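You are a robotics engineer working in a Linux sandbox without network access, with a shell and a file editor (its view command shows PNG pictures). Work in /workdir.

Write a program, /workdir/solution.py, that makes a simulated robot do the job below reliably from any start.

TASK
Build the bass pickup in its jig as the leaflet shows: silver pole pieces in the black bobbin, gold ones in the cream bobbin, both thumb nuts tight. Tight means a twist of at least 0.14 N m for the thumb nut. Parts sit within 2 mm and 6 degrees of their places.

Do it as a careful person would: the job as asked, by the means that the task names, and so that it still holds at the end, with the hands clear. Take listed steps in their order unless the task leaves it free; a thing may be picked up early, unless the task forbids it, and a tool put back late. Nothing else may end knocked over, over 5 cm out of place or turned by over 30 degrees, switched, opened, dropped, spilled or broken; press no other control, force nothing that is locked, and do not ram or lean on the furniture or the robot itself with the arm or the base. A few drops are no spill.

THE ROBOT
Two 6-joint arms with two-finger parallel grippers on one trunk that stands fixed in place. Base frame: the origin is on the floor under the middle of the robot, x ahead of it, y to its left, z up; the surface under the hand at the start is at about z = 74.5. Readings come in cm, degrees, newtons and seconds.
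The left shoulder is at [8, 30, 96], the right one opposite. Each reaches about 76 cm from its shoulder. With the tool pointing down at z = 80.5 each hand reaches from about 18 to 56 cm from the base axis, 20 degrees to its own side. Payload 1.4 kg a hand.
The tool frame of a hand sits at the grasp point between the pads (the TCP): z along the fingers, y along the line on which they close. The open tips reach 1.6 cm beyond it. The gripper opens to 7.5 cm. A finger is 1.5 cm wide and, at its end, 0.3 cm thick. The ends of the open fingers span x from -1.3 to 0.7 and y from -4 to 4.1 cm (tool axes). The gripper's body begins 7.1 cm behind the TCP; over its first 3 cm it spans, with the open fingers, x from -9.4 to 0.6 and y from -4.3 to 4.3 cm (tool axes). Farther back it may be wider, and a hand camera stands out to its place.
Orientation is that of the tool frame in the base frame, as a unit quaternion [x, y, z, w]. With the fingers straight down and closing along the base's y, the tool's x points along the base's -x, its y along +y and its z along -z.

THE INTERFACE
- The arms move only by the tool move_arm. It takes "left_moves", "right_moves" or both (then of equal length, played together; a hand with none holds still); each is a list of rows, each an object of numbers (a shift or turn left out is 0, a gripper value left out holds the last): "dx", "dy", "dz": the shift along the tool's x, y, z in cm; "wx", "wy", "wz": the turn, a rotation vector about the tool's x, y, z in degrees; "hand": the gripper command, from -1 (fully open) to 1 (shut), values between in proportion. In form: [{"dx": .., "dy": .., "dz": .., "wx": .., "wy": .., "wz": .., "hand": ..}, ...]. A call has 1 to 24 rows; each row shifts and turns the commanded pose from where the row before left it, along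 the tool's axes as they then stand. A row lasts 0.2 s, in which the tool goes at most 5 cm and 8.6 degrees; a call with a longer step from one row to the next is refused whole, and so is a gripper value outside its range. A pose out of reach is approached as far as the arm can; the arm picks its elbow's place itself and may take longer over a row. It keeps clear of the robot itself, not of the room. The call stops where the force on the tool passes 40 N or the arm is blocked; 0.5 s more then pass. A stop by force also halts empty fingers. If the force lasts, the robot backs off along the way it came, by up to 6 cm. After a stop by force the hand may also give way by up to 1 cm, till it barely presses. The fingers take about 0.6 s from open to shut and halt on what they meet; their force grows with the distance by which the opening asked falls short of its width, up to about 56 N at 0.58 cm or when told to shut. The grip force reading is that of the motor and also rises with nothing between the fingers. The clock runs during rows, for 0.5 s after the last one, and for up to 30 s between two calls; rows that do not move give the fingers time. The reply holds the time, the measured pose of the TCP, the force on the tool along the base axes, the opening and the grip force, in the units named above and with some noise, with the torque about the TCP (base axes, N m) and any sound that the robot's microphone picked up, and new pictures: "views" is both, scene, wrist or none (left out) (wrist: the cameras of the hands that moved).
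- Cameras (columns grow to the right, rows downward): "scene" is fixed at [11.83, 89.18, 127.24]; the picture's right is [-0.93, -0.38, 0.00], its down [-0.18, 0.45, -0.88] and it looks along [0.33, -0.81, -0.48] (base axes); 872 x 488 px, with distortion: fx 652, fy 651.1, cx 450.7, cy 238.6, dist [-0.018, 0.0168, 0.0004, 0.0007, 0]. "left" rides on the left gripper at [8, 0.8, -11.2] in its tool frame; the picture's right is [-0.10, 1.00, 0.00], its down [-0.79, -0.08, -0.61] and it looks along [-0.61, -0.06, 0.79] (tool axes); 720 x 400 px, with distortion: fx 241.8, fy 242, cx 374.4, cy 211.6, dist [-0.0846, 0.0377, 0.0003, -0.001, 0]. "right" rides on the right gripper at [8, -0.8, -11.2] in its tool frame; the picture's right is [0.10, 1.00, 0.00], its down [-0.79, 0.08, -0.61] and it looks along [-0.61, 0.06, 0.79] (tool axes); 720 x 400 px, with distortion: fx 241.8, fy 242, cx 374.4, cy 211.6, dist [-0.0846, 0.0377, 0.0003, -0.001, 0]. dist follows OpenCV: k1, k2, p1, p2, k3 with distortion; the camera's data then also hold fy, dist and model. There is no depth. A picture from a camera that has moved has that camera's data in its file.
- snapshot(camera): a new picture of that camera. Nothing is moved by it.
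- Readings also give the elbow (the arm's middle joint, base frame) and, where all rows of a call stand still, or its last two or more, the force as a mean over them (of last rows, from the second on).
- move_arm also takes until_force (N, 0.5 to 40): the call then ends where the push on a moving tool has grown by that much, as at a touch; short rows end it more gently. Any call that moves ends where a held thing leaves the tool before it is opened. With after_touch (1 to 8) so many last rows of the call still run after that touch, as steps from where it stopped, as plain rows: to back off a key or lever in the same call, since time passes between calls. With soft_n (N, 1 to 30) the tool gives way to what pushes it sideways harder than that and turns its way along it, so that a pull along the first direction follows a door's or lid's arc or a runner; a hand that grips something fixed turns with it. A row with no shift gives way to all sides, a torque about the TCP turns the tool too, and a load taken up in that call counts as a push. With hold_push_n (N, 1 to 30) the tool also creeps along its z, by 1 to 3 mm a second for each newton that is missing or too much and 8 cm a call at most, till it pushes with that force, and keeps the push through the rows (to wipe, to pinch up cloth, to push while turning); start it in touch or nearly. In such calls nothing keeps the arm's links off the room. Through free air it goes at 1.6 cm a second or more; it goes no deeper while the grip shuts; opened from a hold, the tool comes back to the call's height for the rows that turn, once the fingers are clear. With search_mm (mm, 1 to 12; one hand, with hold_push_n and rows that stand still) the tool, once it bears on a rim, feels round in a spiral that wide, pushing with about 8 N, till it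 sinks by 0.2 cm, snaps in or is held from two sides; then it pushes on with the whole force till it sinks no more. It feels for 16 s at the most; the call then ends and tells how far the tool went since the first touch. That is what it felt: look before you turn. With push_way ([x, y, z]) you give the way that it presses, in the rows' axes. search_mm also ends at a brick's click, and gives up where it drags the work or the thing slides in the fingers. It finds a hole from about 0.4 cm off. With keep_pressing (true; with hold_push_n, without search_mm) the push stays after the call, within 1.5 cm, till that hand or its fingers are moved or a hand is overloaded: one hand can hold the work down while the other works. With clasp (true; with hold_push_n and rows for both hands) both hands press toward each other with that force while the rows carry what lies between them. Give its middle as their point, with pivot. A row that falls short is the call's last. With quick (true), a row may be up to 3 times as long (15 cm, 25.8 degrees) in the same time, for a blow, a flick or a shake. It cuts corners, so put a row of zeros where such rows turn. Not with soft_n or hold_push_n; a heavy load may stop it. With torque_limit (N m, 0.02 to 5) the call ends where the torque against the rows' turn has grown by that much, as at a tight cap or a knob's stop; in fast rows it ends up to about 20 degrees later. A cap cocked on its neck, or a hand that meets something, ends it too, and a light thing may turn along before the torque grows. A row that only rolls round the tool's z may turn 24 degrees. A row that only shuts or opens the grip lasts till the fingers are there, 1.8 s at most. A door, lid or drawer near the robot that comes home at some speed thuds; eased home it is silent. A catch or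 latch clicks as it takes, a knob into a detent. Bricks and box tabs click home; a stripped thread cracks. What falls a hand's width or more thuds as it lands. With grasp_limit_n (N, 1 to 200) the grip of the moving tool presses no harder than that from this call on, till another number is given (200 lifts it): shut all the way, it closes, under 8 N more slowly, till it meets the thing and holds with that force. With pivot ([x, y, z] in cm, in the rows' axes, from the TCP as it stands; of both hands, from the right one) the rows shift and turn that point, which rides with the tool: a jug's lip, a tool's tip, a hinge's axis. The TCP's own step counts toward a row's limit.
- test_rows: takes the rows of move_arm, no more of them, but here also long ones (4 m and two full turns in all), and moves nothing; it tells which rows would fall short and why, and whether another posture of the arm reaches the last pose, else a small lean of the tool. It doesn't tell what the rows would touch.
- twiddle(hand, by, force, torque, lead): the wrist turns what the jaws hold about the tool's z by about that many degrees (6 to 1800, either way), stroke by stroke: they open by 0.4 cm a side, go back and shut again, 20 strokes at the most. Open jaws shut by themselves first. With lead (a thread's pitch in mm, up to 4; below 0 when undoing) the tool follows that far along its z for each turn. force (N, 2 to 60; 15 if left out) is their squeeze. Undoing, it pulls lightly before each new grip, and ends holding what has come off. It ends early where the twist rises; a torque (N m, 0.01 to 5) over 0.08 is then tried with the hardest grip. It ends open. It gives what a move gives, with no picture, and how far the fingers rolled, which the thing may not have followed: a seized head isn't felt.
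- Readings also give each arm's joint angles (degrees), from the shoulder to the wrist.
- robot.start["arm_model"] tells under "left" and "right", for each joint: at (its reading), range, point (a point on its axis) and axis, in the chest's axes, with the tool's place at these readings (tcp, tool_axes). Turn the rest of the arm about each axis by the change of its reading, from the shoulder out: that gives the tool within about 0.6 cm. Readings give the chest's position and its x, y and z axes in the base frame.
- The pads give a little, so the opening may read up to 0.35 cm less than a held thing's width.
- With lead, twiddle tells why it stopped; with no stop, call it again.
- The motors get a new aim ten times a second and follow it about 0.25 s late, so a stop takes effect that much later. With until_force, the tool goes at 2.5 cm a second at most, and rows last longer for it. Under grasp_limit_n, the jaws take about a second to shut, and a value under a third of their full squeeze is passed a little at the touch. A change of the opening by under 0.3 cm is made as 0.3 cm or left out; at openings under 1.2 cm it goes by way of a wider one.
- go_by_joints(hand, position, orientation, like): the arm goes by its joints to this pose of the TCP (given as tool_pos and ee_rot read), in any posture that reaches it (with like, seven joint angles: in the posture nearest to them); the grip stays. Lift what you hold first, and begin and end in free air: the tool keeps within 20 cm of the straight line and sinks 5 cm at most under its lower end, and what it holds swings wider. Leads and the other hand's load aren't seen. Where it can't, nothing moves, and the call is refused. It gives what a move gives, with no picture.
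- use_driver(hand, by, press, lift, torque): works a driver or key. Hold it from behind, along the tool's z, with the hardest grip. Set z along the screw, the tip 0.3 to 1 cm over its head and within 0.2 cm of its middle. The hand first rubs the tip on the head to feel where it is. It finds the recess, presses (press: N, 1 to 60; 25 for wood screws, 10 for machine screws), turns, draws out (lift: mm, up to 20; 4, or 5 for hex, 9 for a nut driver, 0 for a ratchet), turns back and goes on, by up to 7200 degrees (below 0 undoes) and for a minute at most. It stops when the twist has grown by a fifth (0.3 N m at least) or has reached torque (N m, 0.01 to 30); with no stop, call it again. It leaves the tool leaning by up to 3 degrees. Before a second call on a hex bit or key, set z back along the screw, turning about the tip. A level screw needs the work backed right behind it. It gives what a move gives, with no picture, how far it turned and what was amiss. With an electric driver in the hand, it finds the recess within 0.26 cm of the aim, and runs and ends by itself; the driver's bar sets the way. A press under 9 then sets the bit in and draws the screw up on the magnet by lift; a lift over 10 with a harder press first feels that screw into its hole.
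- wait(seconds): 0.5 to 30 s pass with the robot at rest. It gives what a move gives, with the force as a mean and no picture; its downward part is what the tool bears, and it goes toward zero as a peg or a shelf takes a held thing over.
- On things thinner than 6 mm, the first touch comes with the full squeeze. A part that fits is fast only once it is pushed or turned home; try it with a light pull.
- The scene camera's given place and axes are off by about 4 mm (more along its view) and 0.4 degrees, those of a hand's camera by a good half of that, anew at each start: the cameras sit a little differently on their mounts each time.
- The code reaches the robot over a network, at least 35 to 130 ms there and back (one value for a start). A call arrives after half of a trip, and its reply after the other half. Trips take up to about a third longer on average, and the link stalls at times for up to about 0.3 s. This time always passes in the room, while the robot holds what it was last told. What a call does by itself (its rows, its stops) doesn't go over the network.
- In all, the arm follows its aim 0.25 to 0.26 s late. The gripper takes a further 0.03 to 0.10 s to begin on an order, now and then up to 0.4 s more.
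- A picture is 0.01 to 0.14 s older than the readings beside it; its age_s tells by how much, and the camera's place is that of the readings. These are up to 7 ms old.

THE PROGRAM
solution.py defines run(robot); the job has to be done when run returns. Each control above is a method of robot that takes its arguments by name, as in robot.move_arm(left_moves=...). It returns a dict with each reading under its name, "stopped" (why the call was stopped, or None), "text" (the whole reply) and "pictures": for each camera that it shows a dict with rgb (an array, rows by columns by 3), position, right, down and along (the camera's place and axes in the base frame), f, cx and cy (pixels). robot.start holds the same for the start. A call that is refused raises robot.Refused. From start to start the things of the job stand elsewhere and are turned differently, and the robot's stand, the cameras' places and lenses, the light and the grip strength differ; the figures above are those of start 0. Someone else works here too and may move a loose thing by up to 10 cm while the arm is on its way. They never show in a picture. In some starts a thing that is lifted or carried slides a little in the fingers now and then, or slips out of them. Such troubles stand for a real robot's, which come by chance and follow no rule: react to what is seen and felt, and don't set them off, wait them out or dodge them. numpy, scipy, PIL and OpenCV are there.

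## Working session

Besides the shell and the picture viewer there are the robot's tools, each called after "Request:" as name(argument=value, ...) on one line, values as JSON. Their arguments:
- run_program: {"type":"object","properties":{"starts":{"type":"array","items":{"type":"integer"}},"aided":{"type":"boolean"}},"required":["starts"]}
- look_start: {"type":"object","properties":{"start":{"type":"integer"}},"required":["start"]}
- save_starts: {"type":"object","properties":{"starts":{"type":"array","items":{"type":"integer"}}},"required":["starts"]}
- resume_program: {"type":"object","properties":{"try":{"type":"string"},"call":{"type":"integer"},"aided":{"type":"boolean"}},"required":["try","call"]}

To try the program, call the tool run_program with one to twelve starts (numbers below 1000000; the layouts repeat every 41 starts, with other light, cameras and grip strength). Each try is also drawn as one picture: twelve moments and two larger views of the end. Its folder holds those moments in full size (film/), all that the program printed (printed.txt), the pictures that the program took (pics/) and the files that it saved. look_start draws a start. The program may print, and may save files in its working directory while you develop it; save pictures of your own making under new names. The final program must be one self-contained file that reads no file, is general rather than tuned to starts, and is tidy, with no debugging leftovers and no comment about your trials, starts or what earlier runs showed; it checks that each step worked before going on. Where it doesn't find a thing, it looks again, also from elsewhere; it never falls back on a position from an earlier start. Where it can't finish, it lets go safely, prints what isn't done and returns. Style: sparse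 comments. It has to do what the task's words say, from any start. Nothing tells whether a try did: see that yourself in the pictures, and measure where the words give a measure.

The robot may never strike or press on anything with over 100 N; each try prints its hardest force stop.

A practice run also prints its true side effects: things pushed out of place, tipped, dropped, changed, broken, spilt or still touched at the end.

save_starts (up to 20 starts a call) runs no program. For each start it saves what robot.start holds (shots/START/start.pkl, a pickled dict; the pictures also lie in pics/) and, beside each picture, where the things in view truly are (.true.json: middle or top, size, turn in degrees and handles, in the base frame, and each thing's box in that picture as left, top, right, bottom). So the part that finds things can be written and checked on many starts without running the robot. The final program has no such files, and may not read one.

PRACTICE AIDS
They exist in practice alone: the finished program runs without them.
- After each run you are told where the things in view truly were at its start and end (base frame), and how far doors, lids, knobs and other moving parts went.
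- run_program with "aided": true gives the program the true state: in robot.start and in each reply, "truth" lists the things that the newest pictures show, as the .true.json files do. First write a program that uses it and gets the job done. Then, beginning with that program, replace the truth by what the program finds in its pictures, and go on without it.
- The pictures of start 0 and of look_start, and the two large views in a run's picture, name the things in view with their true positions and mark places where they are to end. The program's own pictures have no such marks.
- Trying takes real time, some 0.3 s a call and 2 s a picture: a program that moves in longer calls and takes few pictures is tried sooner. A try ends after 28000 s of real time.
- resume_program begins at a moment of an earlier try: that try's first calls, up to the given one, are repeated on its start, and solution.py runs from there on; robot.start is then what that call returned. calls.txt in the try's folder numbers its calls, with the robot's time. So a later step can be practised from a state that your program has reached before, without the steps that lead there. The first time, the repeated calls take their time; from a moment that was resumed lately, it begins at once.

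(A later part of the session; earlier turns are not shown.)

```bash
cd /workdir; cat src/kin.py src/cam.py src/edges.py src/board.py; ls runs | tail -30; ls runs/058_start10 | grep -v view | head -30; ls runs/058_start10 | wc -l
```

```text
import math

import cv2
import numpy as np
from scipy.spatial.transform import Rotation

note = print  # dev
SIDE = {"left": 1.0, "right": -1.0}
UPPER, FORE, FORE_BEND = 26.4, math.hypot(24.5, 6.0), math.degrees(math.atan2(6.0, 24.5))
DOWN = np.diag([-1.0, 1.0, -1.0])
JOINT_LOW, JOINT_HIGH = np.array([-100, -80, 0, -86, -80, -115]), np.array([100, 114, 168, 86, 80, 115])
JOINT_AXES, LONGEST = (2, 1, 1, 1, 0, 2), 50.9


def rot(v):
    return cv2.Rodrigues(np.radians(np.asarray(v, float)))[0]


def rotvec(R):
    return np.degrees(Rotation.from_matrix(R).as_rotvec())


def frame(R=None, p=(0, 0, 0)):
    T = np.eye(4)
    if R is not None:
        T[:3, :3] = R
    T[:3, 3] = p
    return T


def inv(T):
    return frame(T[:3, :3].T, -T[:3, :3].T @ T[:3, 3])


def tool(yaw=0.0, lean=0.0, side=0.0):
    """Tool axes: fingers down, leaned forward about y, sideways about x, then turned about the vertical."""
    return rot([0, 0, yaw]) @ rot([side, 0, 0]) @ rot([0, -lean, 0]) @ DOWN


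def joints(hand, T):
    """Joint angles (yaw, shoulder, elbow, pitch, wag, roll) and the stretch of the arm."""
    R, p = T[..., :3, :3], T[..., :3, 3]
    z = R[..., 2]
    w = p - 4.4 * R[..., 0] - 16.63 * z - [6.0, 30.0 * SIDE[hand], 96.0]
    a = np.arctan2(w[..., 1], w[..., 0])
    out = np.stack([np.cos(a), np.sin(a), 0 * a], -1)
    lat = np.stack([-np.sin(a), np.cos(a), 0 * a], -1)
    pitch = np.arctan2((z * out).sum(-1), -z[..., 2])
    wag = np.arcsin(np.clip((z * lat).sum(-1), -1, 1))
    r = np.hypot(w[..., 0], w[..., 1]) - 2.0 - 7.4 * np.sin(pitch)
    h = w[..., 2] + 7.4 * np.cos(pitch)
    d = np.hypot(r, h)
    dc = np.clip(d, 2.0, LONGEST + 0.2)
    bend = np.degrees(np.arccos((dc ** 2 - UPPER ** 2 - FORE ** 2) / (2 * UPPER * FORE)))
    shoulder = np.degrees(np.arctan2(r, h) - np.arccos((dc ** 2 + UPPER ** 2 - FORE ** 2) / (2 * UPPER * dc)))
    elbow = bend + FORE_BEND
    wrist = 180.0 - shoulder - elbow - np.degrees(pitch)
    fwd = out * np.cos(pitch)[..., None] + np.sin(pitch)[..., None] * [0, 0, 1.0]
    roll = np.arctan2(-(R[..., 1] * fwd).sum(-1), -(R[..., 0] * fwd).sum(-1))
    return np.stack([np.degrees(a), shoulder, elbow, wrist, np.degrees(wag), np.degrees(roll)], -1), d


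def hinge(axis, angle, at):
    """Poses that stand at a place and are turned by angles about one axis."""
    T, i, j = np.zeros(np.shape(angle) + (4, 4)), (axis + 1) % 3, (axis + 2) % 3
    T[..., axis, axis] = T[..., 3, 3] = 1
    T[..., i, i] = T[..., j, j] = np.cos(np.radians(angle))
    T[..., j, i] = np.sin(np.radians(angle))
    T[..., i, j], T[..., :3, 3] = -T[..., j, i], at
    return T


def forward(hand, q, links=False):
    """The tool's pose at joint angles q."""
    angles, T, chain = np.subtract(q, [0, 0, 90, 90, 0, 0]), np.eye(4), []
    for k, at in enumerate([(6.0, 30.0 * SIDE[hand], 96.0), (2, 0, 0), (0, 0, 26.4), (24.5, 0, 6), (0, 0, -7.4), (0, 0, 0)]):
        T = T @ hinge(JOINT_AXES[k], angles[..., k], at)
        chain.append(T)
    T = T @ frame(DOWN, (-4.4, 0, -16.63))
    return (T, chain) if links else T
import cv2
from kin import *


class View:
    """A picture with its lens; T is the camera's pose in the frame that the caller works in."""

    def __init__(self, pic):
        self.rgb = pic["rgb"]
        self.img = cv2.GaussianBlur(self.rgb.astype(np.float32), (0, 0), 0.6)
        self.h, self.w = self.rgb.shape[:2]
        self.f = np.array([pic["f"], pic.get("fy", pic["f"])])
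        self.c = np.array([pic["cx"], pic["cy"]])
        self.dist = np.array(pic.get("dist", np.zeros(5)), float)
        R = np.array([pic["right"], pic["down"], pic["along"]], float).T
        self.given = frame(Rotation.from_matrix(R).as_matrix(), pic["position"])
        self.T = self.given.copy()

    def pixels(self, Q):
        z = np.maximum(Q[..., 2], 0.3)
        x, y = np.clip(Q[..., 0] / z, -2.2, 2.2), np.clip(Q[..., 1] / z, -2.2, 2.2)
        k1, k2, p1, p2, k3 = self.dist
        r2 = x * x + y * y
        g = 1 + r2 * (k1 + r2 * (k2 + r2 * k3))
        u = x * g + 2 * p1 * x * y + p2 * (r2 + 2 * x * x)
        v = y * g + p1 * (r2 + 2 * y * y) + 2 * p2 * x * y
        return np.where((Q[..., 2] > 0.3)[..., None], np.stack([u, v], -1) * self.f + self.c, -1e4)

    def project(self, P, T=None):
        T = self.T if T is None else T
        return self.pixels((np.asarray(P, float) - T[:3, 3]) @ T[:3, :3])

    def rays(self, uv):
        K = np.array([[self.f[0], 0, self.c[0]], [0, self.f[1], self.c[1]], [0, 0, 1]])
        stop = (cv2.TERM_CRITERIA_COUNT, 30, 0)
        n = cv2.undistortPointsIter(np.asarray(uv, float).reshape(-1, 1, 2), K, self.dist, None, None, stop)[:, 0]
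        d = np.c_[n, np.ones(len(n))] @ self.T[:3, :3].T
        return d / np.linalg.norm(d, axis=1, keepdims=True)

    def sample(self, img, uv):
        uv = np.asarray(uv, np.float32)
        m = uv.reshape(-1, uv.shape[-2], 2) if uv.ndim > 2 else uv[None]
        out = cv2.remap(img, m[..., 0], m[..., 1], cv2.INTER_LINEAR, borderMode=cv2.BORDER_REPLICATE)
        return out.reshape(uv.shape[:-1] + img.shape[2:])
from cam import *


def unit(v):
    v = np.asarray(v, float)
    return v / np.maximum(np.linalg.norm(v, axis=-1, keepdims=True), 1e-9)


def lattice(*axes):
    return np.stack(np.meshgrid(*axes, indexing="ij"), -1).reshape(-1, len(axes))


def move(T, P):
    return np.asarray(P, float) @ T[:3, :3].T + T[:3, 3]


def placed(T, P):
    """The points P at each of the poses T."""
    return P @ np.swapaxes(T[..., :3, :3], -1, -2) + T[..., None, :3, 3]


def segment(a, b, out, step=0.4, margin=0.15):
    """Edge samples as rows of (point, tangent, outward direction)."""
    a, b = np.asarray(a, float), np.asarray(b, float)
    length = np.linalg.norm(b - a)
    n = max(2, int(length / step))
    m = min(margin / length, 0.3)
    P = a + np.linspace(m, 1 - m, n)[:, None] * (b - a)
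    return np.stack([P, np.tile((b - a) / length, (n, 1)), np.tile(out, (n, 1))], 1)


def rectangle(x0, x1, y0, y1, z, sign=1.0, step=0.4):
    return np.concatenate([segment((x0, y0, z), (x0, y1, z), (-sign, 0, 0), step), segment((x1, y0, z), (x1, y1, z), (sign, 0, 0), step),
                           segment((x0, y0, z), (x1, y0, z), (0, -sign, 0), step), segment((x0, y1, z), (x1, y1, z), (0, sign, 0), step)])


def circle(centre, r, n=20, sign=1.0):
    a = np.linspace(0, 2 * np.pi, n, endpoint=False)
    d = np.stack([np.cos(a), np.sin(a), 0 * a], 1)
    return np.stack([centre + r * d, d[:, [1, 0, 2]] * [-1, 1, 0], sign * d], 1)


def box_outline(eye, lo, hi, r=0.0, step=0.4):
    """The silhouette of a box whose edges are rounded by r."""
    ends = np.array([np.add(lo, r), np.subtract(hi, r)])
    out = []
    for k in range(3):
        i, j = (k + 1) % 3, (k + 2) % 3
        for si in (0, 1):
            for sj in (0, 1):
                if ((eye[i] - ends[si, i]) * (2 * si - 1) > 0) == ((eye[j] - ends[sj, j]) * (2 * sj - 1) > 0):
                    continue
                a, b, o = ends[0].copy(), ends[1].copy(), np.zeros(3)
                a[i] = b[i] = ends[si, i]
                a[j] = b[j] = ends[sj, j]
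                o[i], o[j] = 2 * si - 1, 2 * sj - 1
                n = unit(np.cross(b - a, a - eye))
                n *= np.sign(n @ o)
                out.append(segment(a + r * n, b + r * n, n, step))
    return np.concatenate(out)


def hits_box(eye, P, lo, hi, upto=1.0):
    d = P - eye
    d = np.where(np.abs(d) < 1e-9, 1e-9, d)
    a, b = (np.asarray(lo) - eye) / d, (np.asarray(hi) - eye) / d
    near, far = np.minimum(a, b).max(-1), np.maximum(a, b).min(-1)
    return (near < far) & (far > 0) & (near < upto)


def greenness(c):
    return (c[..., 1] - c[..., 0]) / (c[..., 1] + c[..., 0] + 12.0)


def is_felt(c):
    return (greenness(c) > 0.07) & (c[..., 1] > 0.88 * c[..., 2])


def is_wood(c):
    return (greenness(c) < 0.02) & (c[..., 0] > 1.2 * c[..., 2]) & (c[..., 0] > 45)


def felt_border(inner, outer):
    return is_felt(outer) & is_wood(inner)


def in_picture(view, E):
    uv = view.project(E[:, 0])
    t = view.project(E[:, 0] + 0.05 * E[:, 1]) - uv
    n = unit(t[:, ::-1] * [1, -1])
    n *= np.sign(((view.project(E[:, 0] + 0.05 * E[:, 2]) - uv) * n).sum(1))[:, None]
    ok = (uv > 4).all(1) & (uv < [view.w - 5, view.h - 5]).all(1) & (np.linalg.norm(t, axis=1) > 0.03)
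    return uv, n, ok


def seek(view, uv, n, reach, gate=None, least=8.0):
    """Offsets along n to the strongest nearby edges, and their contrast."""
    s = np.arange(-reach - 2.5, reach + 2.51, 0.5)
    at = uv[:, None] + s[None, :, None] * n[:, None]
    side = 0.8 * n[:, None, ::-1] * [1, -1]
    prof = (view.sample(view.img, at) + view.sample(view.img, at + side) + view.sample(view.img, at - side)) / 3
    g = np.linalg.norm(prof[:, 6:-2] - prof[:, 2:-6], axis=2)
    mid = g[:, 1:-1]
    score = mid * (mid >= g[:, :-2]) * (mid > g[:, 2:]) * (mid > least)
    if gate is not None:
        score = score * gate(prof[:, :-10], prof[:, 10:])
    k = np.argmax(np.sqrt(score) / (1 + (s[5:-5] / (0.7 * reach)) ** 2), 1)
    i = np.arange(len(k))
    a, b, c = g[i, k], g[i, k + 1], g[i, k + 2]
    return s[5:-5][k] + 0.25 * np.clip((a - c) / np.minimum(a - 2 * b + c, -1e-6), -1, 1), score[i, k]


def hole_border(inner, outer):
    return is_wood(outer) & (inner[..., 0] < 0.7 * outer[..., 0])
from edges import *

# The work frame lies on the felt in the middle of the board, with x toward the leaflet.
FELT_HEIGHT, TABLE, PLATE = 75.4, -0.9, 2.3
BOARD = ((-13.5, -31.0, TABLE), (13.5, 31.0, 0.0))
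RACKS = [((-7.5, 11.5, 0.0), (-4.5, 28.5, 0.8)), ((-7.5, -29.1, 0.0), (-4.5, -11.5, 0.8))]
JIG, JIG_RIM = ((-4.41, -8.52, 0.0), (4.41, 8.52, 2.05)), ((-4.02, -8.03, 1.6), (4.02, 8.03, PLATE))
FELT, LABEL = ((-13.09, -30.6, -0.2), (13.09, 30.6, 0.0)), rectangle(-13.02, -11.19, -7.5, 7.5, 0.0)
RACK_HOLES = np.concatenate([circle((-6.0, s * (14 + 4.2 * k), 0.8), 0.516, 10) for s in (1, -1) for k in range(4)])


def board_edges(view, reach):
    """Points of the board's model, and the places and normals of their edges in the picture."""
    eye = view.T[:3, 3]
    E = np.concatenate([box_outline(eye, *FELT, 0.0, 0.6) * [[1], [1], [-1]], LABEL, box_outline(eye, *RACKS[0]), box_outline(eye, *RACKS[1]),
                        box_outline(eye, *JIG, 0.28, 0.25), box_outline(eye, *JIG_RIM, 0.0, 0.25)])
    beyond = E[:, 0] + 0.15 * E[:, 2]
    E = E[~np.any([hits_box(eye, beyond, lo, hi, 5) for lo, hi in RACKS + [JIG, JIG_RIM]], 0)]
    found = []
    for edges, gate in [(E, felt_border)] + [(RACK_HOLES, hole_border)] * (reach < 5):
        uv, n, ok = in_picture(view, edges)
        if ok.any():
            off, contrast = seek(view, uv[ok], n[ok], reach, gate)
            found.append(np.c_[edges[ok, 0], uv[ok] + off[:, None] * n[ok], n[ok]][contrast > 0])
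    found = np.concatenate(found) if found else np.zeros((0, 7))
    return found[:, :3], found[:, 3:5], found[:, 5:]


def shifted(T, x):
    return frame(rot(x[:3]) @ T[:3, :3], T[:3, 3] + x[3:6])


def fit_camera(view, spread, reach, measure=board_edges):
    """Moves the view onto the measured edges. Gives the change (turn, shift, zoom), its covariance and the edges that agree."""
    start, zoom, prior = view.T, view.f, np.linalg.inv(spread)
    x, H, agree = np.zeros(7), prior, 0

    def place(x):
        view.T, view.f = shifted(start, x), zoom * (1 + x[6] / 100)

    reaches = [r for r in (45, 32, 22, 15, 10, 7, 4.5) if r < 1.4 * reach] + [3, 2]
    for r in reaches:
        P, q, n = measure(view, r)
        if len(P) < 8:
            continue

        def misses(x):
            place(x)
            return ((view.project(P) - q) * n).sum(1)

        for scale in (0.5, 0.3, 0.2, 0.2):
            e = misses(x)
            J = np.stack([misses(x + d) - e for d in 0.01 * np.eye(7)], 1) / 0.01
            w = 1 / (1 + (e / (scale * r)) ** 2) / max(1.0, r / 2)
            H = J.T @ (J * w[:, None]) + prior
            x = x - np.linalg.solve(H, J.T @ (w * e) + prior @ x)
        agree = int((np.abs(misses(x)) < 0.6).sum())
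    return x, np.linalg.inv(H), agree


def find_board(view):
    """The work frame in the base frame, from the green felt in a picture; None if it is not there."""
    gx, gy = np.meshgrid(np.arange(-5.0, 115.0, 0.5), np.arange(-95.0, 95.0, 0.5))
    uv = view.project(np.stack([gx, gy, 0 * gx + FELT_HEIGHT], -1), view.given)
    c = view.sample(view.img, uv)
    seen = (uv > 0).all(-1) & (uv < [view.w, view.h]).all(-1)
    felt, wood = np.float32(is_felt(c) & seen), np.float32(is_wood(c) & seen)
    kx, ky = np.meshgrid(np.arange(-37.0, 37.1, 0.5), np.arange(-37.0, 37.1, 0.5))
    best = (0.0,)

    def share(mask, region):
        return cv2.filter2D(mask, -1, np.float32(region / region.sum()), borderType=cv2.BORDER_CONSTANT)

    for yaw in range(-90, 90, 3):
        a = math.radians(yaw)
        d = np.maximum(np.abs(kx * math.cos(a) + ky * math.sin(a)) - 13.1, np.abs(ky * math.cos(a) - kx * math.sin(a)) - 30.6)
        score = share(felt, d < 0) * share(wood, (d > 0) & (d < 3)) ** 2 * (np.hypot(gx, gy) < 85)
        k = np.argmax(score)
        best = max(best, (score.flat[k], yaw, gx.flat[k], gy.flat[k]))
    if best[0] < 0.08:
        return None
    fits, zoom = [], view.f
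    for yaw in (best[1], best[1] + 180):
        view.T, view.f = inv(frame(rot([0, 0, yaw]), (*best[2:], FELT_HEIGHT))) @ view.given, zoom
        agree = fit_camera(view, np.diag([1, 1, 3, 3, 3, 1, 0.3]) ** 2, 30)[2]
        fits.append((agree, view.T, view.f))
    agree, view.T, view.f = max(fits, key=lambda fit: fit[0])
    B = view.given @ inv(view.T)
    return frame(rot([0, 0, rotvec(B[:3, :3])[2]]), (*B[:2, 3], FELT_HEIGHT)) if agree > 120 else None
054_start8
055_start8
056_start0
056_start1
056_start2
056_start24
057_start0
057_start1
057_start2
057_start24
058_start1
058_start10
058_start21
058_start25
058_start29
058_start31
058_start36
058_start4
059_start23
059_start25
059_start29
059_start33
059_start4
059_start6
060_start19
060_start25
060_start27
060_start33
060_start38
060_start6
calls.txt
film.png
log.txt
printed.txt
s00.state
s01.state
s02.state
s03.state
s04.state
s05.state
s06.state
s07.state
s08.state
s09.state
s10.state
s11.state
s12.state
solution.py
346
```

```bash
cd /workdir; ./lg 058 "Trying|!!|Error|Refused|way to|DONE|<<< .*False" 150 | head -120
```

```text
== 058_start1
Trying again: the arm fell short
Trying again: the pole is not where it was
Trying again: the pole sits badly in the hand
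Trying again: the pole will not go on
Trying again: the nut does not feel tight
!! stopped stopped in row 13 (right hand): the held thing left the tool; the commanded pose is now the measured one 960
Trying again: stopped in row 13 (right hand): the held thing left the tool; the commanded pose is now the measured one
Trying again: the nut will not go on
DONE
== 058_start10
Refused: it found no way there; nothing moved
On the way to a viewpoint: the arm fell short
Trying again: the pole is not down in its place
Trying again: the pole is of the other colour
Trying again: the pole is of the other colour
Trying again: the nut is not where it was put
Trying again: the nut is out of the hands' reach
Trying again: the nut is not where it was
Trying again: the nut does not feel tight
Trying again: the nut is out of the hands' reach
Trying again: the nut is out of the hands' reach
Trying again: the nut is out of the hands' reach
Trying again: the nut is out of the hands' reach
Trying again: the nut is out of the hands' reach
Trying again: the nut is out of the hands' reach
Trying again: the nut is out of the hands' reach
Trying again: the nut is out of the hands' reach
<<< thumb nut 2 False call 1028 t 1497 cpu 184 14:04
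== 058_start21
Trying again: the cover is not where it was
!! stopped stopped in row 11 (left hand): the held thing left the tool; the commanded pose is now the measured one 1056
Trying again: stopped in row 11 (left hand): the held thing left the tool; the commanded pose is now the measured one
DONE
== 058_start25
Trying again: the bobbin cannot be taken the right way
Trying again: the bobbin cannot be taken the right way
Trying again: the bobbin cannot be taken the right way
Trying again: the bobbin cannot be taken the right way
Trying again: the bobbin cannot be taken the right way
Trying again: the bobbin cannot be taken the right way
Trying again: the bobbin cannot be taken the right way
Trying again: the bobbin cannot be taken the right way
<<< cream bobbin False call 1130 t 2805 cpu 887 14:20
== 058_start29
Trying again: the bobbin cannot be taken the right way
Trying again: the bobbin cannot be taken the right way
Trying again: a bobbin is lost
Trying again: a bobbin is lost
Trying again: the bobbin is out of the hands' reach
Trying again: the bobbin cannot be taken the right way
Trying again: the bobbin cannot be taken the right way
Trying again: the bobbin cannot be taken the right way
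<<< cream bobbin False call 1132 t 2497 cpu 671 15:20
== 058_start31
Trying again: the pole will not go on
DONE
== 058_start36
Trying again: the pole is not down in its place
Trying again: the pole will not go on
Trying again: the pole is not where it was
!! stopped stopped in row 1 (right hand): the held thing left the tool; the commanded pose is now the measured one 614
Trying again: the pole was missed by the fingers
Trying again: the nut is not where it was put
Trying again: the nut is out of the hands' reach
Trying again: the nut is out of the hands' reach
Trying again: the nut is out of the hands' reach
Trying again: the nut will not go on
!! stopped stopped in row 13 (right hand): the held thing left the tool; the commanded pose is now the measured one 1235
Trying again: stopped in row 13 (right hand): the held thing left the tool; the commanded pose is now the measured one
DONE
== 058_start4
Trying again: the bobbin cannot be taken the right way
Trying again: the bobbin cannot be taken the right way
Trying again: the bobbin is not where it was
Trying again: the bobbin is out of the hands' reach
Trying again: the bobbin is not where it was
Trying again: the bobbin is not where it was
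Trying again: the bobbin is not where it was
Trying again: the bobbin is not where it was
<<< cream bobbin False call 523 t 1096 cpu 367 14:06
```

```bash
cd /workdir; grep -v "    aim" runs/058_start36/log.txt | awk '/>>> thumb nut 1/{f=1} f' | grep -v "stroke" | cut -c1-190 | head -130
```

```text
>>> thumb nut 1
stud [-0.01 -6.16  2.93] 0.6921941320687452 [(array([-0.07, -0.07,  2.8 ]), -135.0)]
stud [-0.02  6.06  2.96] 0.6080053537637403 [(array([-0.07, -0.07,  2.8 ]), -135.0)]
found nut [ -4.89 -37.01   0.07] [ 0.73 -0.66  0.17] 0.00 TRUE[-0.06 -0.04  0.03] t80 y-82 #769
route nut [ -4.89 -37.01   0.07] right cost 0.9 direct 0.9 start 0.1 to [-0.01 -6.16  4.48] [0. 0. 1.] G [  0. -45.   0.] [-0.74  0.    1.94]
  refit nut share 0.50 [-0.01 -0.01  0.18 -0.01 -0.01  0.  ] [184] TRUE[-0.05 -0.03  0.03] t80 y-82 #771
  off [ 0.08  0.07 -0.56 -0.02 -0.22 -4.03] [-66.69  58.45  73.13  79.77  11.81 -17.7 ]
  refit nut share 0.50 [-0.02 -0.02  0.4  -0.01 -0.01  0.  ] [112] TRUE[-0.04 -0.02  0.03] t80 y-82 #773
  off [-0.23 -0.67  0.2   0.16 -0.04 -0.04] [-67.08  64.01  72.72  75.31  11.71 -17.6 ]
  closed 2.06 2.15
  refit nut share 0.54 [-0.03 -0.04 -0.78 -0.   -0.01  0.  ] [109] TRUE[-0.02  0.01  0.03] t80 y-82 #775
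  in hand [ 0.99 -0.01  1.81] [-0.71 -0.01 -0.71]
carry cost [0.79]
  held nut shares [0.59 0.59 0.6 ] [ 0.11  0.04 -0.11  0.    0.04 -0.  ] 318 TRUE[-0.09  0.03  0.02] t1 y-59 #778
  held nut shares [0.56 0.56 0.59] [ 0.07  0.03 -0.07 -0.   -0.01 -0.  ] 310 TRUE[-0.06  0.04  0.01] t1 y-59 #780
  touch -0.59
  on rim [0.35 0.25] [-0.13  0.09  0.    2.25  0.8  -0.68] TRUE[-2.36 -0.77  0.72] t1 y-60 #788
  held nut shares [0.35 0.37 0.44] [ 0.06  0.34 -0.06  0.03  0.    0.01] 301 TRUE[-2.37 -0.77  0.7 ] t1 y-60 #790
  peck left 0.03 d1 0.43 felt 0.98 seen 1.08 share 0.42 T [-2.62  5.7  -1.61 -0.21 -0.37 -0.98] TRUE[-2.46 -1.12  0.02] t6 y-60 #805 [ -2.61  16.29 129.72  -4.88 -15.31 -19.7 ]
  in jig [-0.13  0.01  0.   -0.02  0.02  0.01] [0.11] TRUE[-2.66 -1.21 -0.7 ] t2 y-60 #811
Trying again: the nut is not where it was put
stud [-0.01 -6.16  2.93] 0.0 [(array([ 0. , -0. ,  2.8]), -135.0)]
stud [-0.01  6.06  2.96] 0.6049067337424433 [(array([ 0. , -0. ,  2.8]), -135.0)]
  refit nut share 0.16 [ 0.02 -0.05 -0.   -0.14  0.18 -0.  ] [306, 383] TRUE[-2.53 -1.37 -0.68] t2 y-60 #823
found nut [-2.36 -7.24  3.81] [-0. -0. -1.] 0.00 TRUE[-0.33 -0.12 -0.01] t2 y-60 #827
route nut [-2.36 -7.24  3.81] left cost inf direct inf start inf to [-0.01 -6.16  4.48] [0. 0. 1.] G [  0. 175.   0.] [ 0.09  0.   -0.35]
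rough nut [-2.36 -7.24  3.81] left 14.0 [-52.71  86.72  30.11  87.   -35.13 116.  ]
Trying again: the nut is out of the hands' reach
stud [-0.   -6.16  2.93] 0.7116070240033848 [(array([ 0. , -0. ,  2.8]), -135.0)]
stud [-0.01  6.07  2.96] 0.5981031757475719 [(array([ 0. , -0. ,  2.8]), -135.0)]
  refit nut share 0.17 [-0.02 -0.02  0.    0.01 -0.    0.  ] [456, 349] TRUE[-0.34 -0.11 -0.01] t2 y-60 #839
found nut [ -5.87 -17.61   1.76] [0.99 0.   0.15] 0.00 TRUE[ 4.53 -7.78 -0.66] t90 y-88 #843
found nut [-5.04 11.28  2.3 ] [-0. -0. -1.] 0.00 TRUE[  2.35 -18.64   1.5 ] t2 y-60 #847
route nut [-5.04 11.28  2.3 ] left cost inf direct inf start inf to [-0.   -6.16  4.48] [0. 0. 1.] G [  0. 175.   0.] [ 0.09  0.   -0.35]
rough nut [-5.04 11.28  2.3 ] left 14.0 [-52.84  88.78  30.11  87.    30.25 116.  ]
Trying again: the nut is out of the hands' reach
stud [-0.   -6.16  2.93] 0.6949207160665187 [(array([ 0. , -0. ,  2.8]), -135.0)]
stud [-0.    6.07  2.96] 0.6546250438684327 [(array([ 0. , -0. ,  2.8]), -135.0)]
found nut [-0.53 -8.32  3.17] [-0.82  0.28  0.49] 0.00 TRUE[-2.16  0.96  0.63] t2 y-60 #867
  refit nut share 0.16 [ 0.02  0.04  1.07 -0.02 -0.01 -0.  ] [320, 321] TRUE[-2.15  0.98  0.63] t2 y-60 #871
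found nut [-3.19 40.71  0.11] [ 0.66 -0.72  0.21] 0.00 TRUE[  0.5  -48.07   3.69] t2 y-60 #875
route nut [-3.19 40.71  0.11] left cost inf direct inf start inf to [-0.   -6.16  4.48] [0. 0. 1.] G [  0. 175.   0.] [ 0.09  0.   -0.35]
rough nut [-3.19 40.71  0.11] left 14.0 [-19.81 101.22  30.11  87.    -4.34  67.71]
Trying again: the nut is out of the hands' reach
stud [-0.   -6.16  2.93] 0.6894041067230064 [(array([ 0. , -0. ,  2.8]), -135.0)]
stud [-0.01  6.07  2.96] 0.6444977377891374 [(array([ 0. , -0. ,  2.8]), -135.0)]
found nut [ -1.38 -25.38   1.  ] [ 0.03 -1.    0.03] 0.00 TRUE[ 0.04 -0.01  0.1 ] t90 y-88 #887
route nut [ -1.38 -25.38   1.  ] right cost 1.2 direct 1.2 start 0.6 to [-0.   -6.16  4.48] [0. 0. 1.] G [ 0. 55.  0.] [0.86 0.   1.8 ]
  refit nut share 0.51 [-0.02 -0.   -0.47  0.07  0.03  0.  ] [350] TRUE[-0.03 -0.04  0.1 ] t90 y-88 #889
  off [ 0.04 -0.72 -1.1  -0.06 -0.21 -4.08] [-46.86  26.72 111.4   46.49  33.12  93.5 ]
  refit nut share 0.57 [ 0.01  0.   -0.02  0.01  0.08  0.  ] [261] TRUE[-0.03 -0.11  0.1 ] t90 y-88 #891
  off [-0.29 -0.22 -0.15  0.02  0.02 -0.22] [-47.37  31.42 115.09  37.38  33.41  93.  ]
  refit nut share 0.58 [ 0.02 -0.   -0.84  0.02  0.05  0.  ] [249] TRUE[-0.05 -0.16  0.1 ] t90 y-88 #893
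  off [ 0.09 -0.46 -0.75  0.12  0.15  0.1 ] [-47.08  31.73 115.41  36.9   33.    92.6 ]
  closed 2.08 2.15
  refit nut share 0.59 [ 0.   -0.   -0.84 -0.03  0.02 -0.  ] [233] TRUE[-0.06 -0.17  0.09] t90 y-88 #895
  in hand [-1.21  0.03  1.72] [ 0.82  0.01 -0.57]
carry cost [0.56]
  held nut shares [0.42 0.41 0.47] [ 0.02 -0.41  0.02  0.01  0.    0.01] 390 TRUE[-0.05  0.01  0.17] t2 y53 #898
  held nut shares [0.4  0.39 0.47] [ 0.04 -0.38  0.06 -0.01  0.01 -0.01] 389 TRUE[-0.03  0.08  0.23] t2 y53 #900
  touch 0.22
  on rim [0.37 0.38] [ 0.02  0.06  0.   -0.04 -0.04  0.19] TRUE[-0.01  0.14  0.02] t2 y53 #906
  held nut shares [0.4  0.4  0.45] [ 0.02 -0.19  0.02 -0.02 -0.01 -0.01] 398 TRUE[-0.02  0.08  0.05] t2 y53 #908
  wiggle -0.019737238941455182
  peck left 0.07 d1 -0.04 felt 0.01 seen -0.33 share 0.12 T [-0.3  -1.43 -0.06  0.4   0.01 -0.01] TRUE[0.43 0.08 0.02] t1 y53 #924 [ 15.7   48.93 101.91  29.1  -57.29  87.  ]
  on rim [0.46 0.46] [ 0.05 -0.02  0.   -0.    0.    0.01] TRUE[0.03 0.07 0.02] t1 y53 #924
  held nut shares [0.43 0.43 0.43] [ 0.03 -0.03  0.05 -0.   -0.   -0.  ] 387 TRUE[ 0.01  0.04 -0.02] t1 y53 #926
  wiggle -0.02376825936029059
  peck left 0.04 d1 -0.05 felt 0.01 seen -0.09 share 0.15 T [-0.34 -1.39  0.28  0.12  0.23 -0.01] TRUE[0.07 0.29 0.02] t1 y53 #937 [ 16.14  49.02 101.84  29.52 -57.29  86.69]
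  on rim [0.42 0.41] [ 0.01 -0.09  0.   -0.   -0.02  0.01] TRUE[-0.04  0.08  0.02] t1 y53 #937
  held nut shares [0.42 0.42 0.41] [ 0.04  0.02  0.05 -0.01 -0.01 -0.01] 390 TRUE[0.02 0.12 0.06] t1 y53 #939
  wiggle -0.01822780915807032
  peck left 0.03 d1 -0.04 felt 0.01 seen 0.04 share 0.21 T [-0.3  -1.76  0.45  0.06  0.2  -0.01] TRUE[0.07 0.29 0.02] t1 y54 #948 [ 16.17  48.91 102.28  28.89 -57.49  86.9 ]
  on rim [0.41 0.4 ] [ 0.03 -0.03  0.   -0.    0.01  0.01] TRUE[0.01 0.08 0.02] t1 y54 #948
  held nut shares [0.44 0.44 0.44] [ 0.   -0.01  0.    0.01  0.01  0.  ] 397 TRUE[0.04 0.11 0.04] t1 y54 #950
  wiggle -0.07716944219006638
  peck left 0.06 d1 -0.04 felt -0.01 seen -0.03 share 0.24 T [-0.29 -1.49  0.37  0.11  0.17  0.01] TRUE[0.07 0.29 0.02] t1 y53 #966 [ 16.03  48.88 102.04  29.33 -57.21  86.99]
  on rim [0.4 0.4] [ 0.02  0.06  0.   -0.01  0.   -0.02] TRUE[-0.03  0.12  0.02] t1 y53 #966
  held nut shares [0.4  0.42 0.4 ] [-0.   -0.17 -0.   -0.01 -0.01 -0.  ] 400 TRUE[0.03 0.15 0.04] t1 y53 #968
  wiggle 5.662441757525727e-05
  peck left 0.03 d1 -0.03 felt 0.01 seen -0.06 share 0.15 T [-0.15 -1.67  0.47  0.1   0.27 -0.01] TRUE[0.14 0.36 0.02] t1 y54 #974 [ 16.13  49.04 102.09  28.98 -57.58  86.9 ]
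  on rim [0.38 0.38] [-0.05 -0.09 -0.    0.02 -0.02  0.01] TRUE[0.02 0.11 0.02] t1 y54 #974
  held nut shares [0.41 0.42 0.43] [-0.01 -0.02 -0.01 -0.   -0.   -0.  ] 394 TRUE[-0.01  0.05  0.01] t1 y54 #976
  wiggle -0.018532179255448256
  peck left 0.08 d1 -0.06 felt -0.00 seen -0.04 share 0.15 T [-0.45 -1.7   0.39  0.13  0.18  0.  ] TRUE[0.14 0.22 0.02] t1 y53 #992 [ 16.    49.11 101.99  29.19 -57.59  86.9 ]
  on rim [0.37 0.37] [ 0.01 -0.09  0.   -0.01  0.01 -0.  ] TRUE[0.02 0.03 0.02] t1 y53 #992
  held nut shares [0.4 0.4 0.4] [-0.    0.05 -0.   -0.    0.    0.  ] 399 TRUE[-0.01  0.11 -0.03] t1 y53 #994
  wiggle 0.05387420058976655
  peck left 0.02 d1 0.04 felt 0.01 seen 0.01 share 0.19 T [-0.56 -1.23  0.4   0.12  0.22 -0.01] TRUE[0.07 0.29 0.02] t1 y53 #999 [ 16.08  49.03 101.69  29.79 -57.09  87.  ]
  on rim [0.41 0.41] [-0.01  0.03 -0.    0.    0.    0.01] TRUE[-0.05  0.07  0.02] t1 y53 #999
  held nut shares [0.42 0.39 0.42] [ 0.02 -0.    0.03  0.    0.01  0.  ] 399 TRUE[ 0.03  0.1  -0.02] t1 y53 #1001
  wiggle 0.03378237242457871
  peck left 0.02 d1 -0.01 felt 0.00 seen 0.12 share 0.18 T [-0.71 -1.21  0.42  0.18  0.26 -0.  ] TRUE[0.14 0.36 0.02] t1 y53 #1010 [ 16.02  49.23 101.4   29.99 -57.18  87.1 ]
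  on rim [0.41 0.4 ] [-0.05  0.01 -0.    0.01  0.    0.  ] TRUE[-0.05  0.1   0.02] t1 y53 #1010
  held nut shares [0.44 0.44 0.46] [-0.   -0.04 -0.01 -0.01  0.   -0.  ] 398 TRUE[-0.05  0.09  0.04] t1 y53 #1012
  wiggle 0.0036890492012613407
  peck left 0.04 d1 -0.02 felt -0.00 seen -0.02 share 0.25 T [-0.42 -1.25  0.39  0.07  0.13  0.  ] TRUE[0.   0.22 0.02] t1 y53 #1020 [ 16.03  48.81 102.16  29.43 -57.1   86.99]
  on rim [0.4 0.4] [-0.    0.04 -0.   -0.    0.   -0.  ] TRUE[-0.07  0.09  0.02] t1 y53 #1020
  held nut shares [0.42 0.41 0.44] [ 0.02  0.12  0.03 -0.01  0.   -0.  ] 400 TRUE[-0.04  0.08  0.02] t1 y53 #1022
  wiggle 0.04107026307833861
  peck left 0.03 d1 -0.00 felt 0.01 seen 0.13 share 0.16 T [ 0.06 -1.54  0.46  0.1   0.34 -0.01] TRUE[0.07 0.43 0.02] t1 y53 #1028 [ 16.06  48.86 102.02  29.02 -57.13  86.99]
  on rim [0.43 0.43] [ 0.01 -0.01  0.    0.01 -0.01  0.01] TRUE[-0.03  0.1   0.02] t1 y53 #1028
Trying again: the nut will not go on
stud [ 0.02 -6.17  2.93] 0.7494862107231741 [(array([ 0. , -0. ,  2.8]), -135.0)]
stud [-0.01  6.07  2.95] 0.6358044341776842 [(array([ 0. , -0. ,  2.8]), -135.0)]
found nut [-8.56 -6.38  1.48] [-0.  0.  1.] 0.00 TRUE[-0.06  0.01  0.02] t0 y53 #1049
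route nut [-8.56 -6.38  1.48] right cost 0.0 direct 0.0 start 0.0 to [ 0.02 -6.17  4.48] [0. 0. 1.] G [  0. -15.   0.] [-0.27  0.    1.71]
  refit nut share 0.56 [ 0.05 -0.12  0.01 -0.   -0.01 -0.  ] [401] TRUE[-0.06  0.02  0.02] t0 y53 #1051
  off [-0.3   0.3  -0.47 -0.   -0.29 -4.26] [ -0.22  25.62 107.2   46.89  15.19  99.1 ]
  refit nut share 0.60 [-0.06  0.09 -0.01  0.03  0.01 -0.  ] [321] TRUE[-0.09  0.01  0.02] t0 y53 #1053
  off [-0.1   0.26 -0.29  0.16 -0.07  0.06] [ -0.3   30.52 111.19  38.18  15.1   99.  ]
  closed 2.12 2.15
  refit nut share 0.43 [ 0.14 -0.11  0.02 -0.01  0.05  0.  ] [321] TRUE[-0.07 -0.    0.02] t3 y53 #1055
  in hand [ 0.24 -0.04  1.41] [-0.26  0.   -0.97]
carry cost [0.]
  held nut shares [0.47 0.47 0.5 ] [ 0.05  0.09 -0.01 -0.01 -0.03 -0.01] 272 TRUE[-0.03 -0.04  0.06] t2 y-1 #1058
  held nut shares [0.47 0.47 0.47] [ 0.08 -0.01 -0.02 -0.   -0.   -0.  ] 258 TRUE[-0.09 -0.05  0.03] t2 y-1 #1060
  touch 0.09
  on rim [0.45 0.45] [-0.05 -0.08  0.   -0.01 -0.04  0.05] TRUE[-0.1   0.02  0.02] t2 y0 #1065
  held nut shares [0.51 0.51 0.5 ] [-0.01  0.12  0.    0.   -0.    0.  ] 261 TRUE[-0.03 -0.01  0.01] t3 y0 #1067
  peck left 0.03 d1 0.41 felt 0.59 seen 0.57 share 0.51 T [-0.98  0.1   0.91 -0.   -0.01 -0.59] TRUE[-0.09  0.01 -0.58] t0 y-1 #1079 [-8.13 37.89 91.5  40.2  12.29 52.2 ]
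  in jig [ 0.19 -0.45  0.   -0.05  0.01 -0.05] [0.52] TRUE[-0.04  0.    0.06] t0 y-1 #1085
  refit nut share 0.58 [ 0.04  0.03  0.02  0.01 -0.01 -0.  ] [311] TRUE[-0.05  0.01  0.06] t0 y-1 #1089
  refit nut share 0.61 [ 0.07 -0.    0.03  0.08  0.   -0.  ] [309] TRUE[-0.07  0.08  0.  ] t0 y60 #1096
  refit nut share 0.59 [-0.02  0.02 -0.   -0.06  0.03 -0.  ] [311] TRUE[-0.01  0.06 -0.01] t0 y-57 #1119
  refit nut share 0.60 [-0.02 -0.08 -0.03  0.    0.01 -0.  ] [325] TRUE[-0.08  0.12  0.01] t0 y68 #1146
  refit nut share 0.53 [ 0.04  0.07  0.04 -0.02 -0.01 -0.  ] [324] TRUE[-0.06  0.13  0.03] t0 y12 #1172
  refit nut share 0.53 [ 0.03 -0.01  0.01  0.03 -0.01 -0.  ] [324] TRUE[-0.09 -0.    0.  ] t0 y-60 #1199
  refit nut share 0.58 [-0.02 -0.03 -0.02 -0.02  0.   -0.  ] [319] TRUE[-0.14  0.07  0.  ] t0 y41 #1226
!! stopped stopped in row 13 (right hand): the held thing left the tool; the commanded pose is now the measured one 1235
```

```bash
cd /workdir; grep -v "    aim" runs/058_start36/log.txt | grep -B6 -A16 "1235$" | cut -c1-200; echo ======; grep -v "    aim" runs/058_start10/log.txt | awk '/>>> thumb nut 1/{f=1} f' | cut -c1-200 | head -24
```

```text
  stroke 118 45 [0.03, -0.05, 0.18] [5.0, -1.2, -0.4] 2.05 44.6 [-0.05  0.04 -0.03] [ 2.1  -0.05  0.16 -0.11] (array([-0.14, -6.08,  4.1 ]), -50.0)
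  stroke 118 51 [0.18, -0.32, 0.07] [-5.0, -1.4, 0.6] 2.05 56.2 [-0.01 -0.05  0.12] [ 1.55 -0.13  0.04 -0.01] (array([-0.07, -6.15,  4.1 ]), -66.0)
  stroke 119 57 [0.13, -0.24, 0.04] [3.5, -2.9, 0.9] 2.04 55.8 [-0.06 -0.04 -0.03] [ 1.36 -0.04  0.07 -0.08] (array([-0.14, -6.08,  4.1 ]), -82.0)
  stroke 118 63 [0.23, -0.28, 0.25] [3.3, -2.4, 1.4] 2.04 55.8 [0.13 0.14 0.13] [ 2.36 -0.04  0.09 -0.11] (array([-0.14, -6.08,  4.1 ]), -95.0)
  refit nut share 0.58 [-0.02 -0.03 -0.02 -0.02  0.   -0.  ] [319] TRUE[-0.14  0.07  0.  ] t0 y41 #1226
  stroke 119 63 [0.1, -0.01, 0.03] [3.8, -1.8, -1.0] 2.04 55.9 [0.09 0.1  0.13] [ 1.3  -0.07  0.11  0.02] (array([-0.14, -6.08,  4.1 ]), -105.0)
!! stopped stopped in row 13 (right hand): the held thing left the tool; the commanded pose is now the measured one 1235
  stroke 86 69 [0.02, 0.05, 0.0] [0.2, -1.0, -0.4] 0.0 37.9 [-0.1  -0.07 -0.06] [33.79  1.4   0.95  0.06] (array([-0.07, -6.15,  4.1 ]), -104.0)
Trying again: stopped in row 13 (right hand): the held thing left the tool; the commanded pose is now the measured one
stud [ 0.02 -6.17  2.93] 0.0 [(array([-0.07, -0.07,  2.8 ]), -135.0)]
stud [-0.06  6.08  2.95] 0.6254060146495847 [(array([-0.07, -0.07,  2.8 ]), -135.0)]
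  refit nut share 0.53 [-0.04  0.07  0.01 -0.01 -0.04 -0.  ] [322] TRUE[-0.06  0.04  0.  ] t0 y31 #1250
  stroke 119 33 [-0.03, -0.11, 0.17] [1.6, -0.8, -0.4] 2.06 29.3 [-0.09 -0.07  0.01] [0.78 0.05 0.02 0.24] (array([-0.07, -6.15,  4.1 ]), -105.0)
  refit nut share 0.55 [-0.05  0.06 -0.    0.    0.01 -0.  ] [320] TRUE[-0.07  0.04  0.  ] t0 y30 #1257
  stroke 119 39 [-0.05, 0.03, 0.19] [4.3, -1.1, 2.3] 2.05 32.3 [0.05 0.11 0.04] [1.29 0.09 0.07 0.11] (array([-0.14, -6.08,  4.1 ]), -106.0)
  stroke 118 45 [0.01, 0.1, 0.26] [9.0, -3.1, 0.1] 2.04 43.1 [ 0.   -0.16 -0.04] [ 2.21 -0.11  0.08  0.32] (array([-0.14, -6.08,  4.1 ]), -106.0)
  in jig [ 0.05 -0.    0.   -0.03  0.08 -0.05] [0.45] TRUE[-0.11  0.03  0.05] t0 y29 #1273
<<< thumb nut 1 True call 1273 t 1709 cpu 180 14:12
>>> thumb nut 2
stud [ 0.02 -6.17  2.93] 0.0 [(array([ 0. , -0. ,  2.8]), -136.0)]
stud [-0.01  6.12  2.95] 0.5875074893178848 [(array([ 0. , -0. ,  2.8]), -136.0)]
found nut [-36.13  33.05   0.59] [-0.  0.  1.] 0.00 TRUE[ 35.99 -39.13   3.51] t0 y29 #1285
found nut [ -0.52 -14.77   0.97] [-0.61  0.77  0.19] 0.00 TRUE[-0.54 -0.    0.03] t79 y-49 #1291
======
>>> thumb nut 1
stud [-0.06 -6.14  2.94] 0.7355595374794354 [(array([-0. , -0. ,  2.8]), -135.0)]
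stud [-0.01  6.08  2.95] 0.5994065300594695 [(array([-0. , -0. ,  2.8]), -135.0)]
found nut [-15.98  -4.5    0.06] [0.21 0.97 0.09] 0.00 TRUE[ 0.14 -0.03  0.14] t90 y-12 #649
route nut [-15.98  -4.5    0.06] right cost 2.9 direct 2.9 start 1.3 to [-0.06 -6.14  4.49] [ 0. -0.  1.] G [  0. -55.   0.] [-0.86  0.    1.8 ]
  refit nut share 0.44 [-0.06  0.01 -0.78  0.05 -0.03 -0.  ] [229] TRUE[0.09 0.   0.14] t90 y-12 #651
  off [-0.12  0.17 -1.2   0.42 -0.18 -3.95] [25.11 60.33 66.72 84.   -7.09  5.6 ]
  refit nut share 0.32 [-0.07  0.02 -0.6  -0.03  0.01 -0.  ] [140] TRUE[ 0.12 -0.01  0.14] t90 y-12 #653
  off [ 0.55 -0.23 -0.65  0.06  0.17  0.05] [24.31 65.62 66.62 79.61 -6.79  5.5 ]
  closed 2.09 2.15
  refit nut share 0.38 [-0.09  0.02  1.6  -0.08  0.03 -0.  ] [161] TRUE[ 0.17 -0.03  0.14] t90 y81 #655
  in hand [1.   0.08 1.63] [-0.82  0.03 -0.58]
carry cost [1.55]
  held nut shares [0.43 0.43 0.45] [-0.02 -0.1   0.02 -0.02 -0.1  -0.01] 162 TRUE[-0.08  0.02  0.01] t6 y83 #659
  held nut shares [0.39 0.41 0.38] [-0.01  0.08  0.02 -0.   -0.01 -0.  ] 161 TRUE[-0.06  0.02 -0.09] t6 y83 #661
  touch -0.02
  on rim [0.45 0.36] [-0.06  0.07  0.    0.71 -0.14 -0.06] TRUE[-0.77  0.15 -0.02] t7 y80 #666
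  held nut shares [0.5  0.49 0.51] [-0.05 -0.42  0.07 -0.04  0.   -0.02] 155 TRUE[-0.74  0.17 -0.01] t7 y80 #668
  peck left 0.04 d1 0.46 felt 0.83 seen 0.82 share 0.40 T [ 0.58  0.93 -2.38 -0.21 -0.45 -0.83] TRUE[-1.   -0.29 -0.79] t7 y81 #682 [ 13.63  24.06 127.1    5.11 -49.   -60.  ]
  in jig [-0.24 -0.11 -0.   -0.02  0.05  0.05] [0.14] TRUE[-5.51 -0.34 -3.05] t180 y-46 #688
Trying again: the nut is not where it was put
stud [-0.06 -6.14  2.94] 0.0 [(array([-0. , -0. ,  2.8]), -135.0)]
stud [0.01 6.09 2.95] 0.5944346356991986 [(array([-0. , -0. ,  2.8]), -135.0)]
  refit nut share 0.15 [ 0.03 -0.02 -0.    0.04  0.18 -0.  ] [354, 310] TRUE[-5.57 -0.47 -2.99] t180 y-46 #700
```

```bash
cd /workdir; for d in runs/053_start* runs/058_start{1,10,21,31,36}; do echo -n "${d##*/}: "; awk '/^>>>/{n=0} /  peck/{n++} /^<<</{printf "%d ", n}' $d/log.txt; echo; done; grep -h "^<<<" runs/058_start21/log.txt
```

```text
053_start0: 0 0 2 1 1 1 3 1 1 1 2 1 1 
053_start1: 0 0 
053_start2: 0 
053_start8: 0 0 1 1 1 1 1 1 1 1 1 1 1 
058_start1: 0 0 1 1 1 2 2 11 2 1 1 1 11 
058_start10: 0 0 2 1 1 1 1 2 1 1 1 2 0 
058_start21: 0 0 1 4 2 1 1 1 3 1 1 1 1 
058_start31: 0 0 1 1 1 2 1 3 13 2 1 3 1 
058_start36: 0 0 1 12 2 1 1 1 1 1 1 12 2 
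<<< cream bobbin True call 88 t 136 cpu 48 13:22
<<< black bobbin True call 163 t 246 cpu 63 13:25
<<< gold pole 1 True call 220 t 326 cpu 71 13:27
<<< gold pole 2 True call 293 t 392 cpu 75 13:29
<<< gold pole 3 True call 336 t 437 cpu 78 13:30
<<< gold pole 4 True call 380 t 486 cpu 84 13:31
<<< silver pole 1 True call 421 t 532 cpu 87 13:33
<<< silver pole 2 True call 465 t 575 cpu 90 13:34
<<< silver pole 3 True call 524 t 627 cpu 93 13:35
<<< silver pole 4 True call 563 t 664 cpu 96 13:36
<<< cover True call 630 t 752 cpu 109 13:39
<<< thumb nut 1 True call 842 t 1110 cpu 120 13:53
<<< thumb nut 2 True call 1087 t 1501 cpu 137 14:06
```

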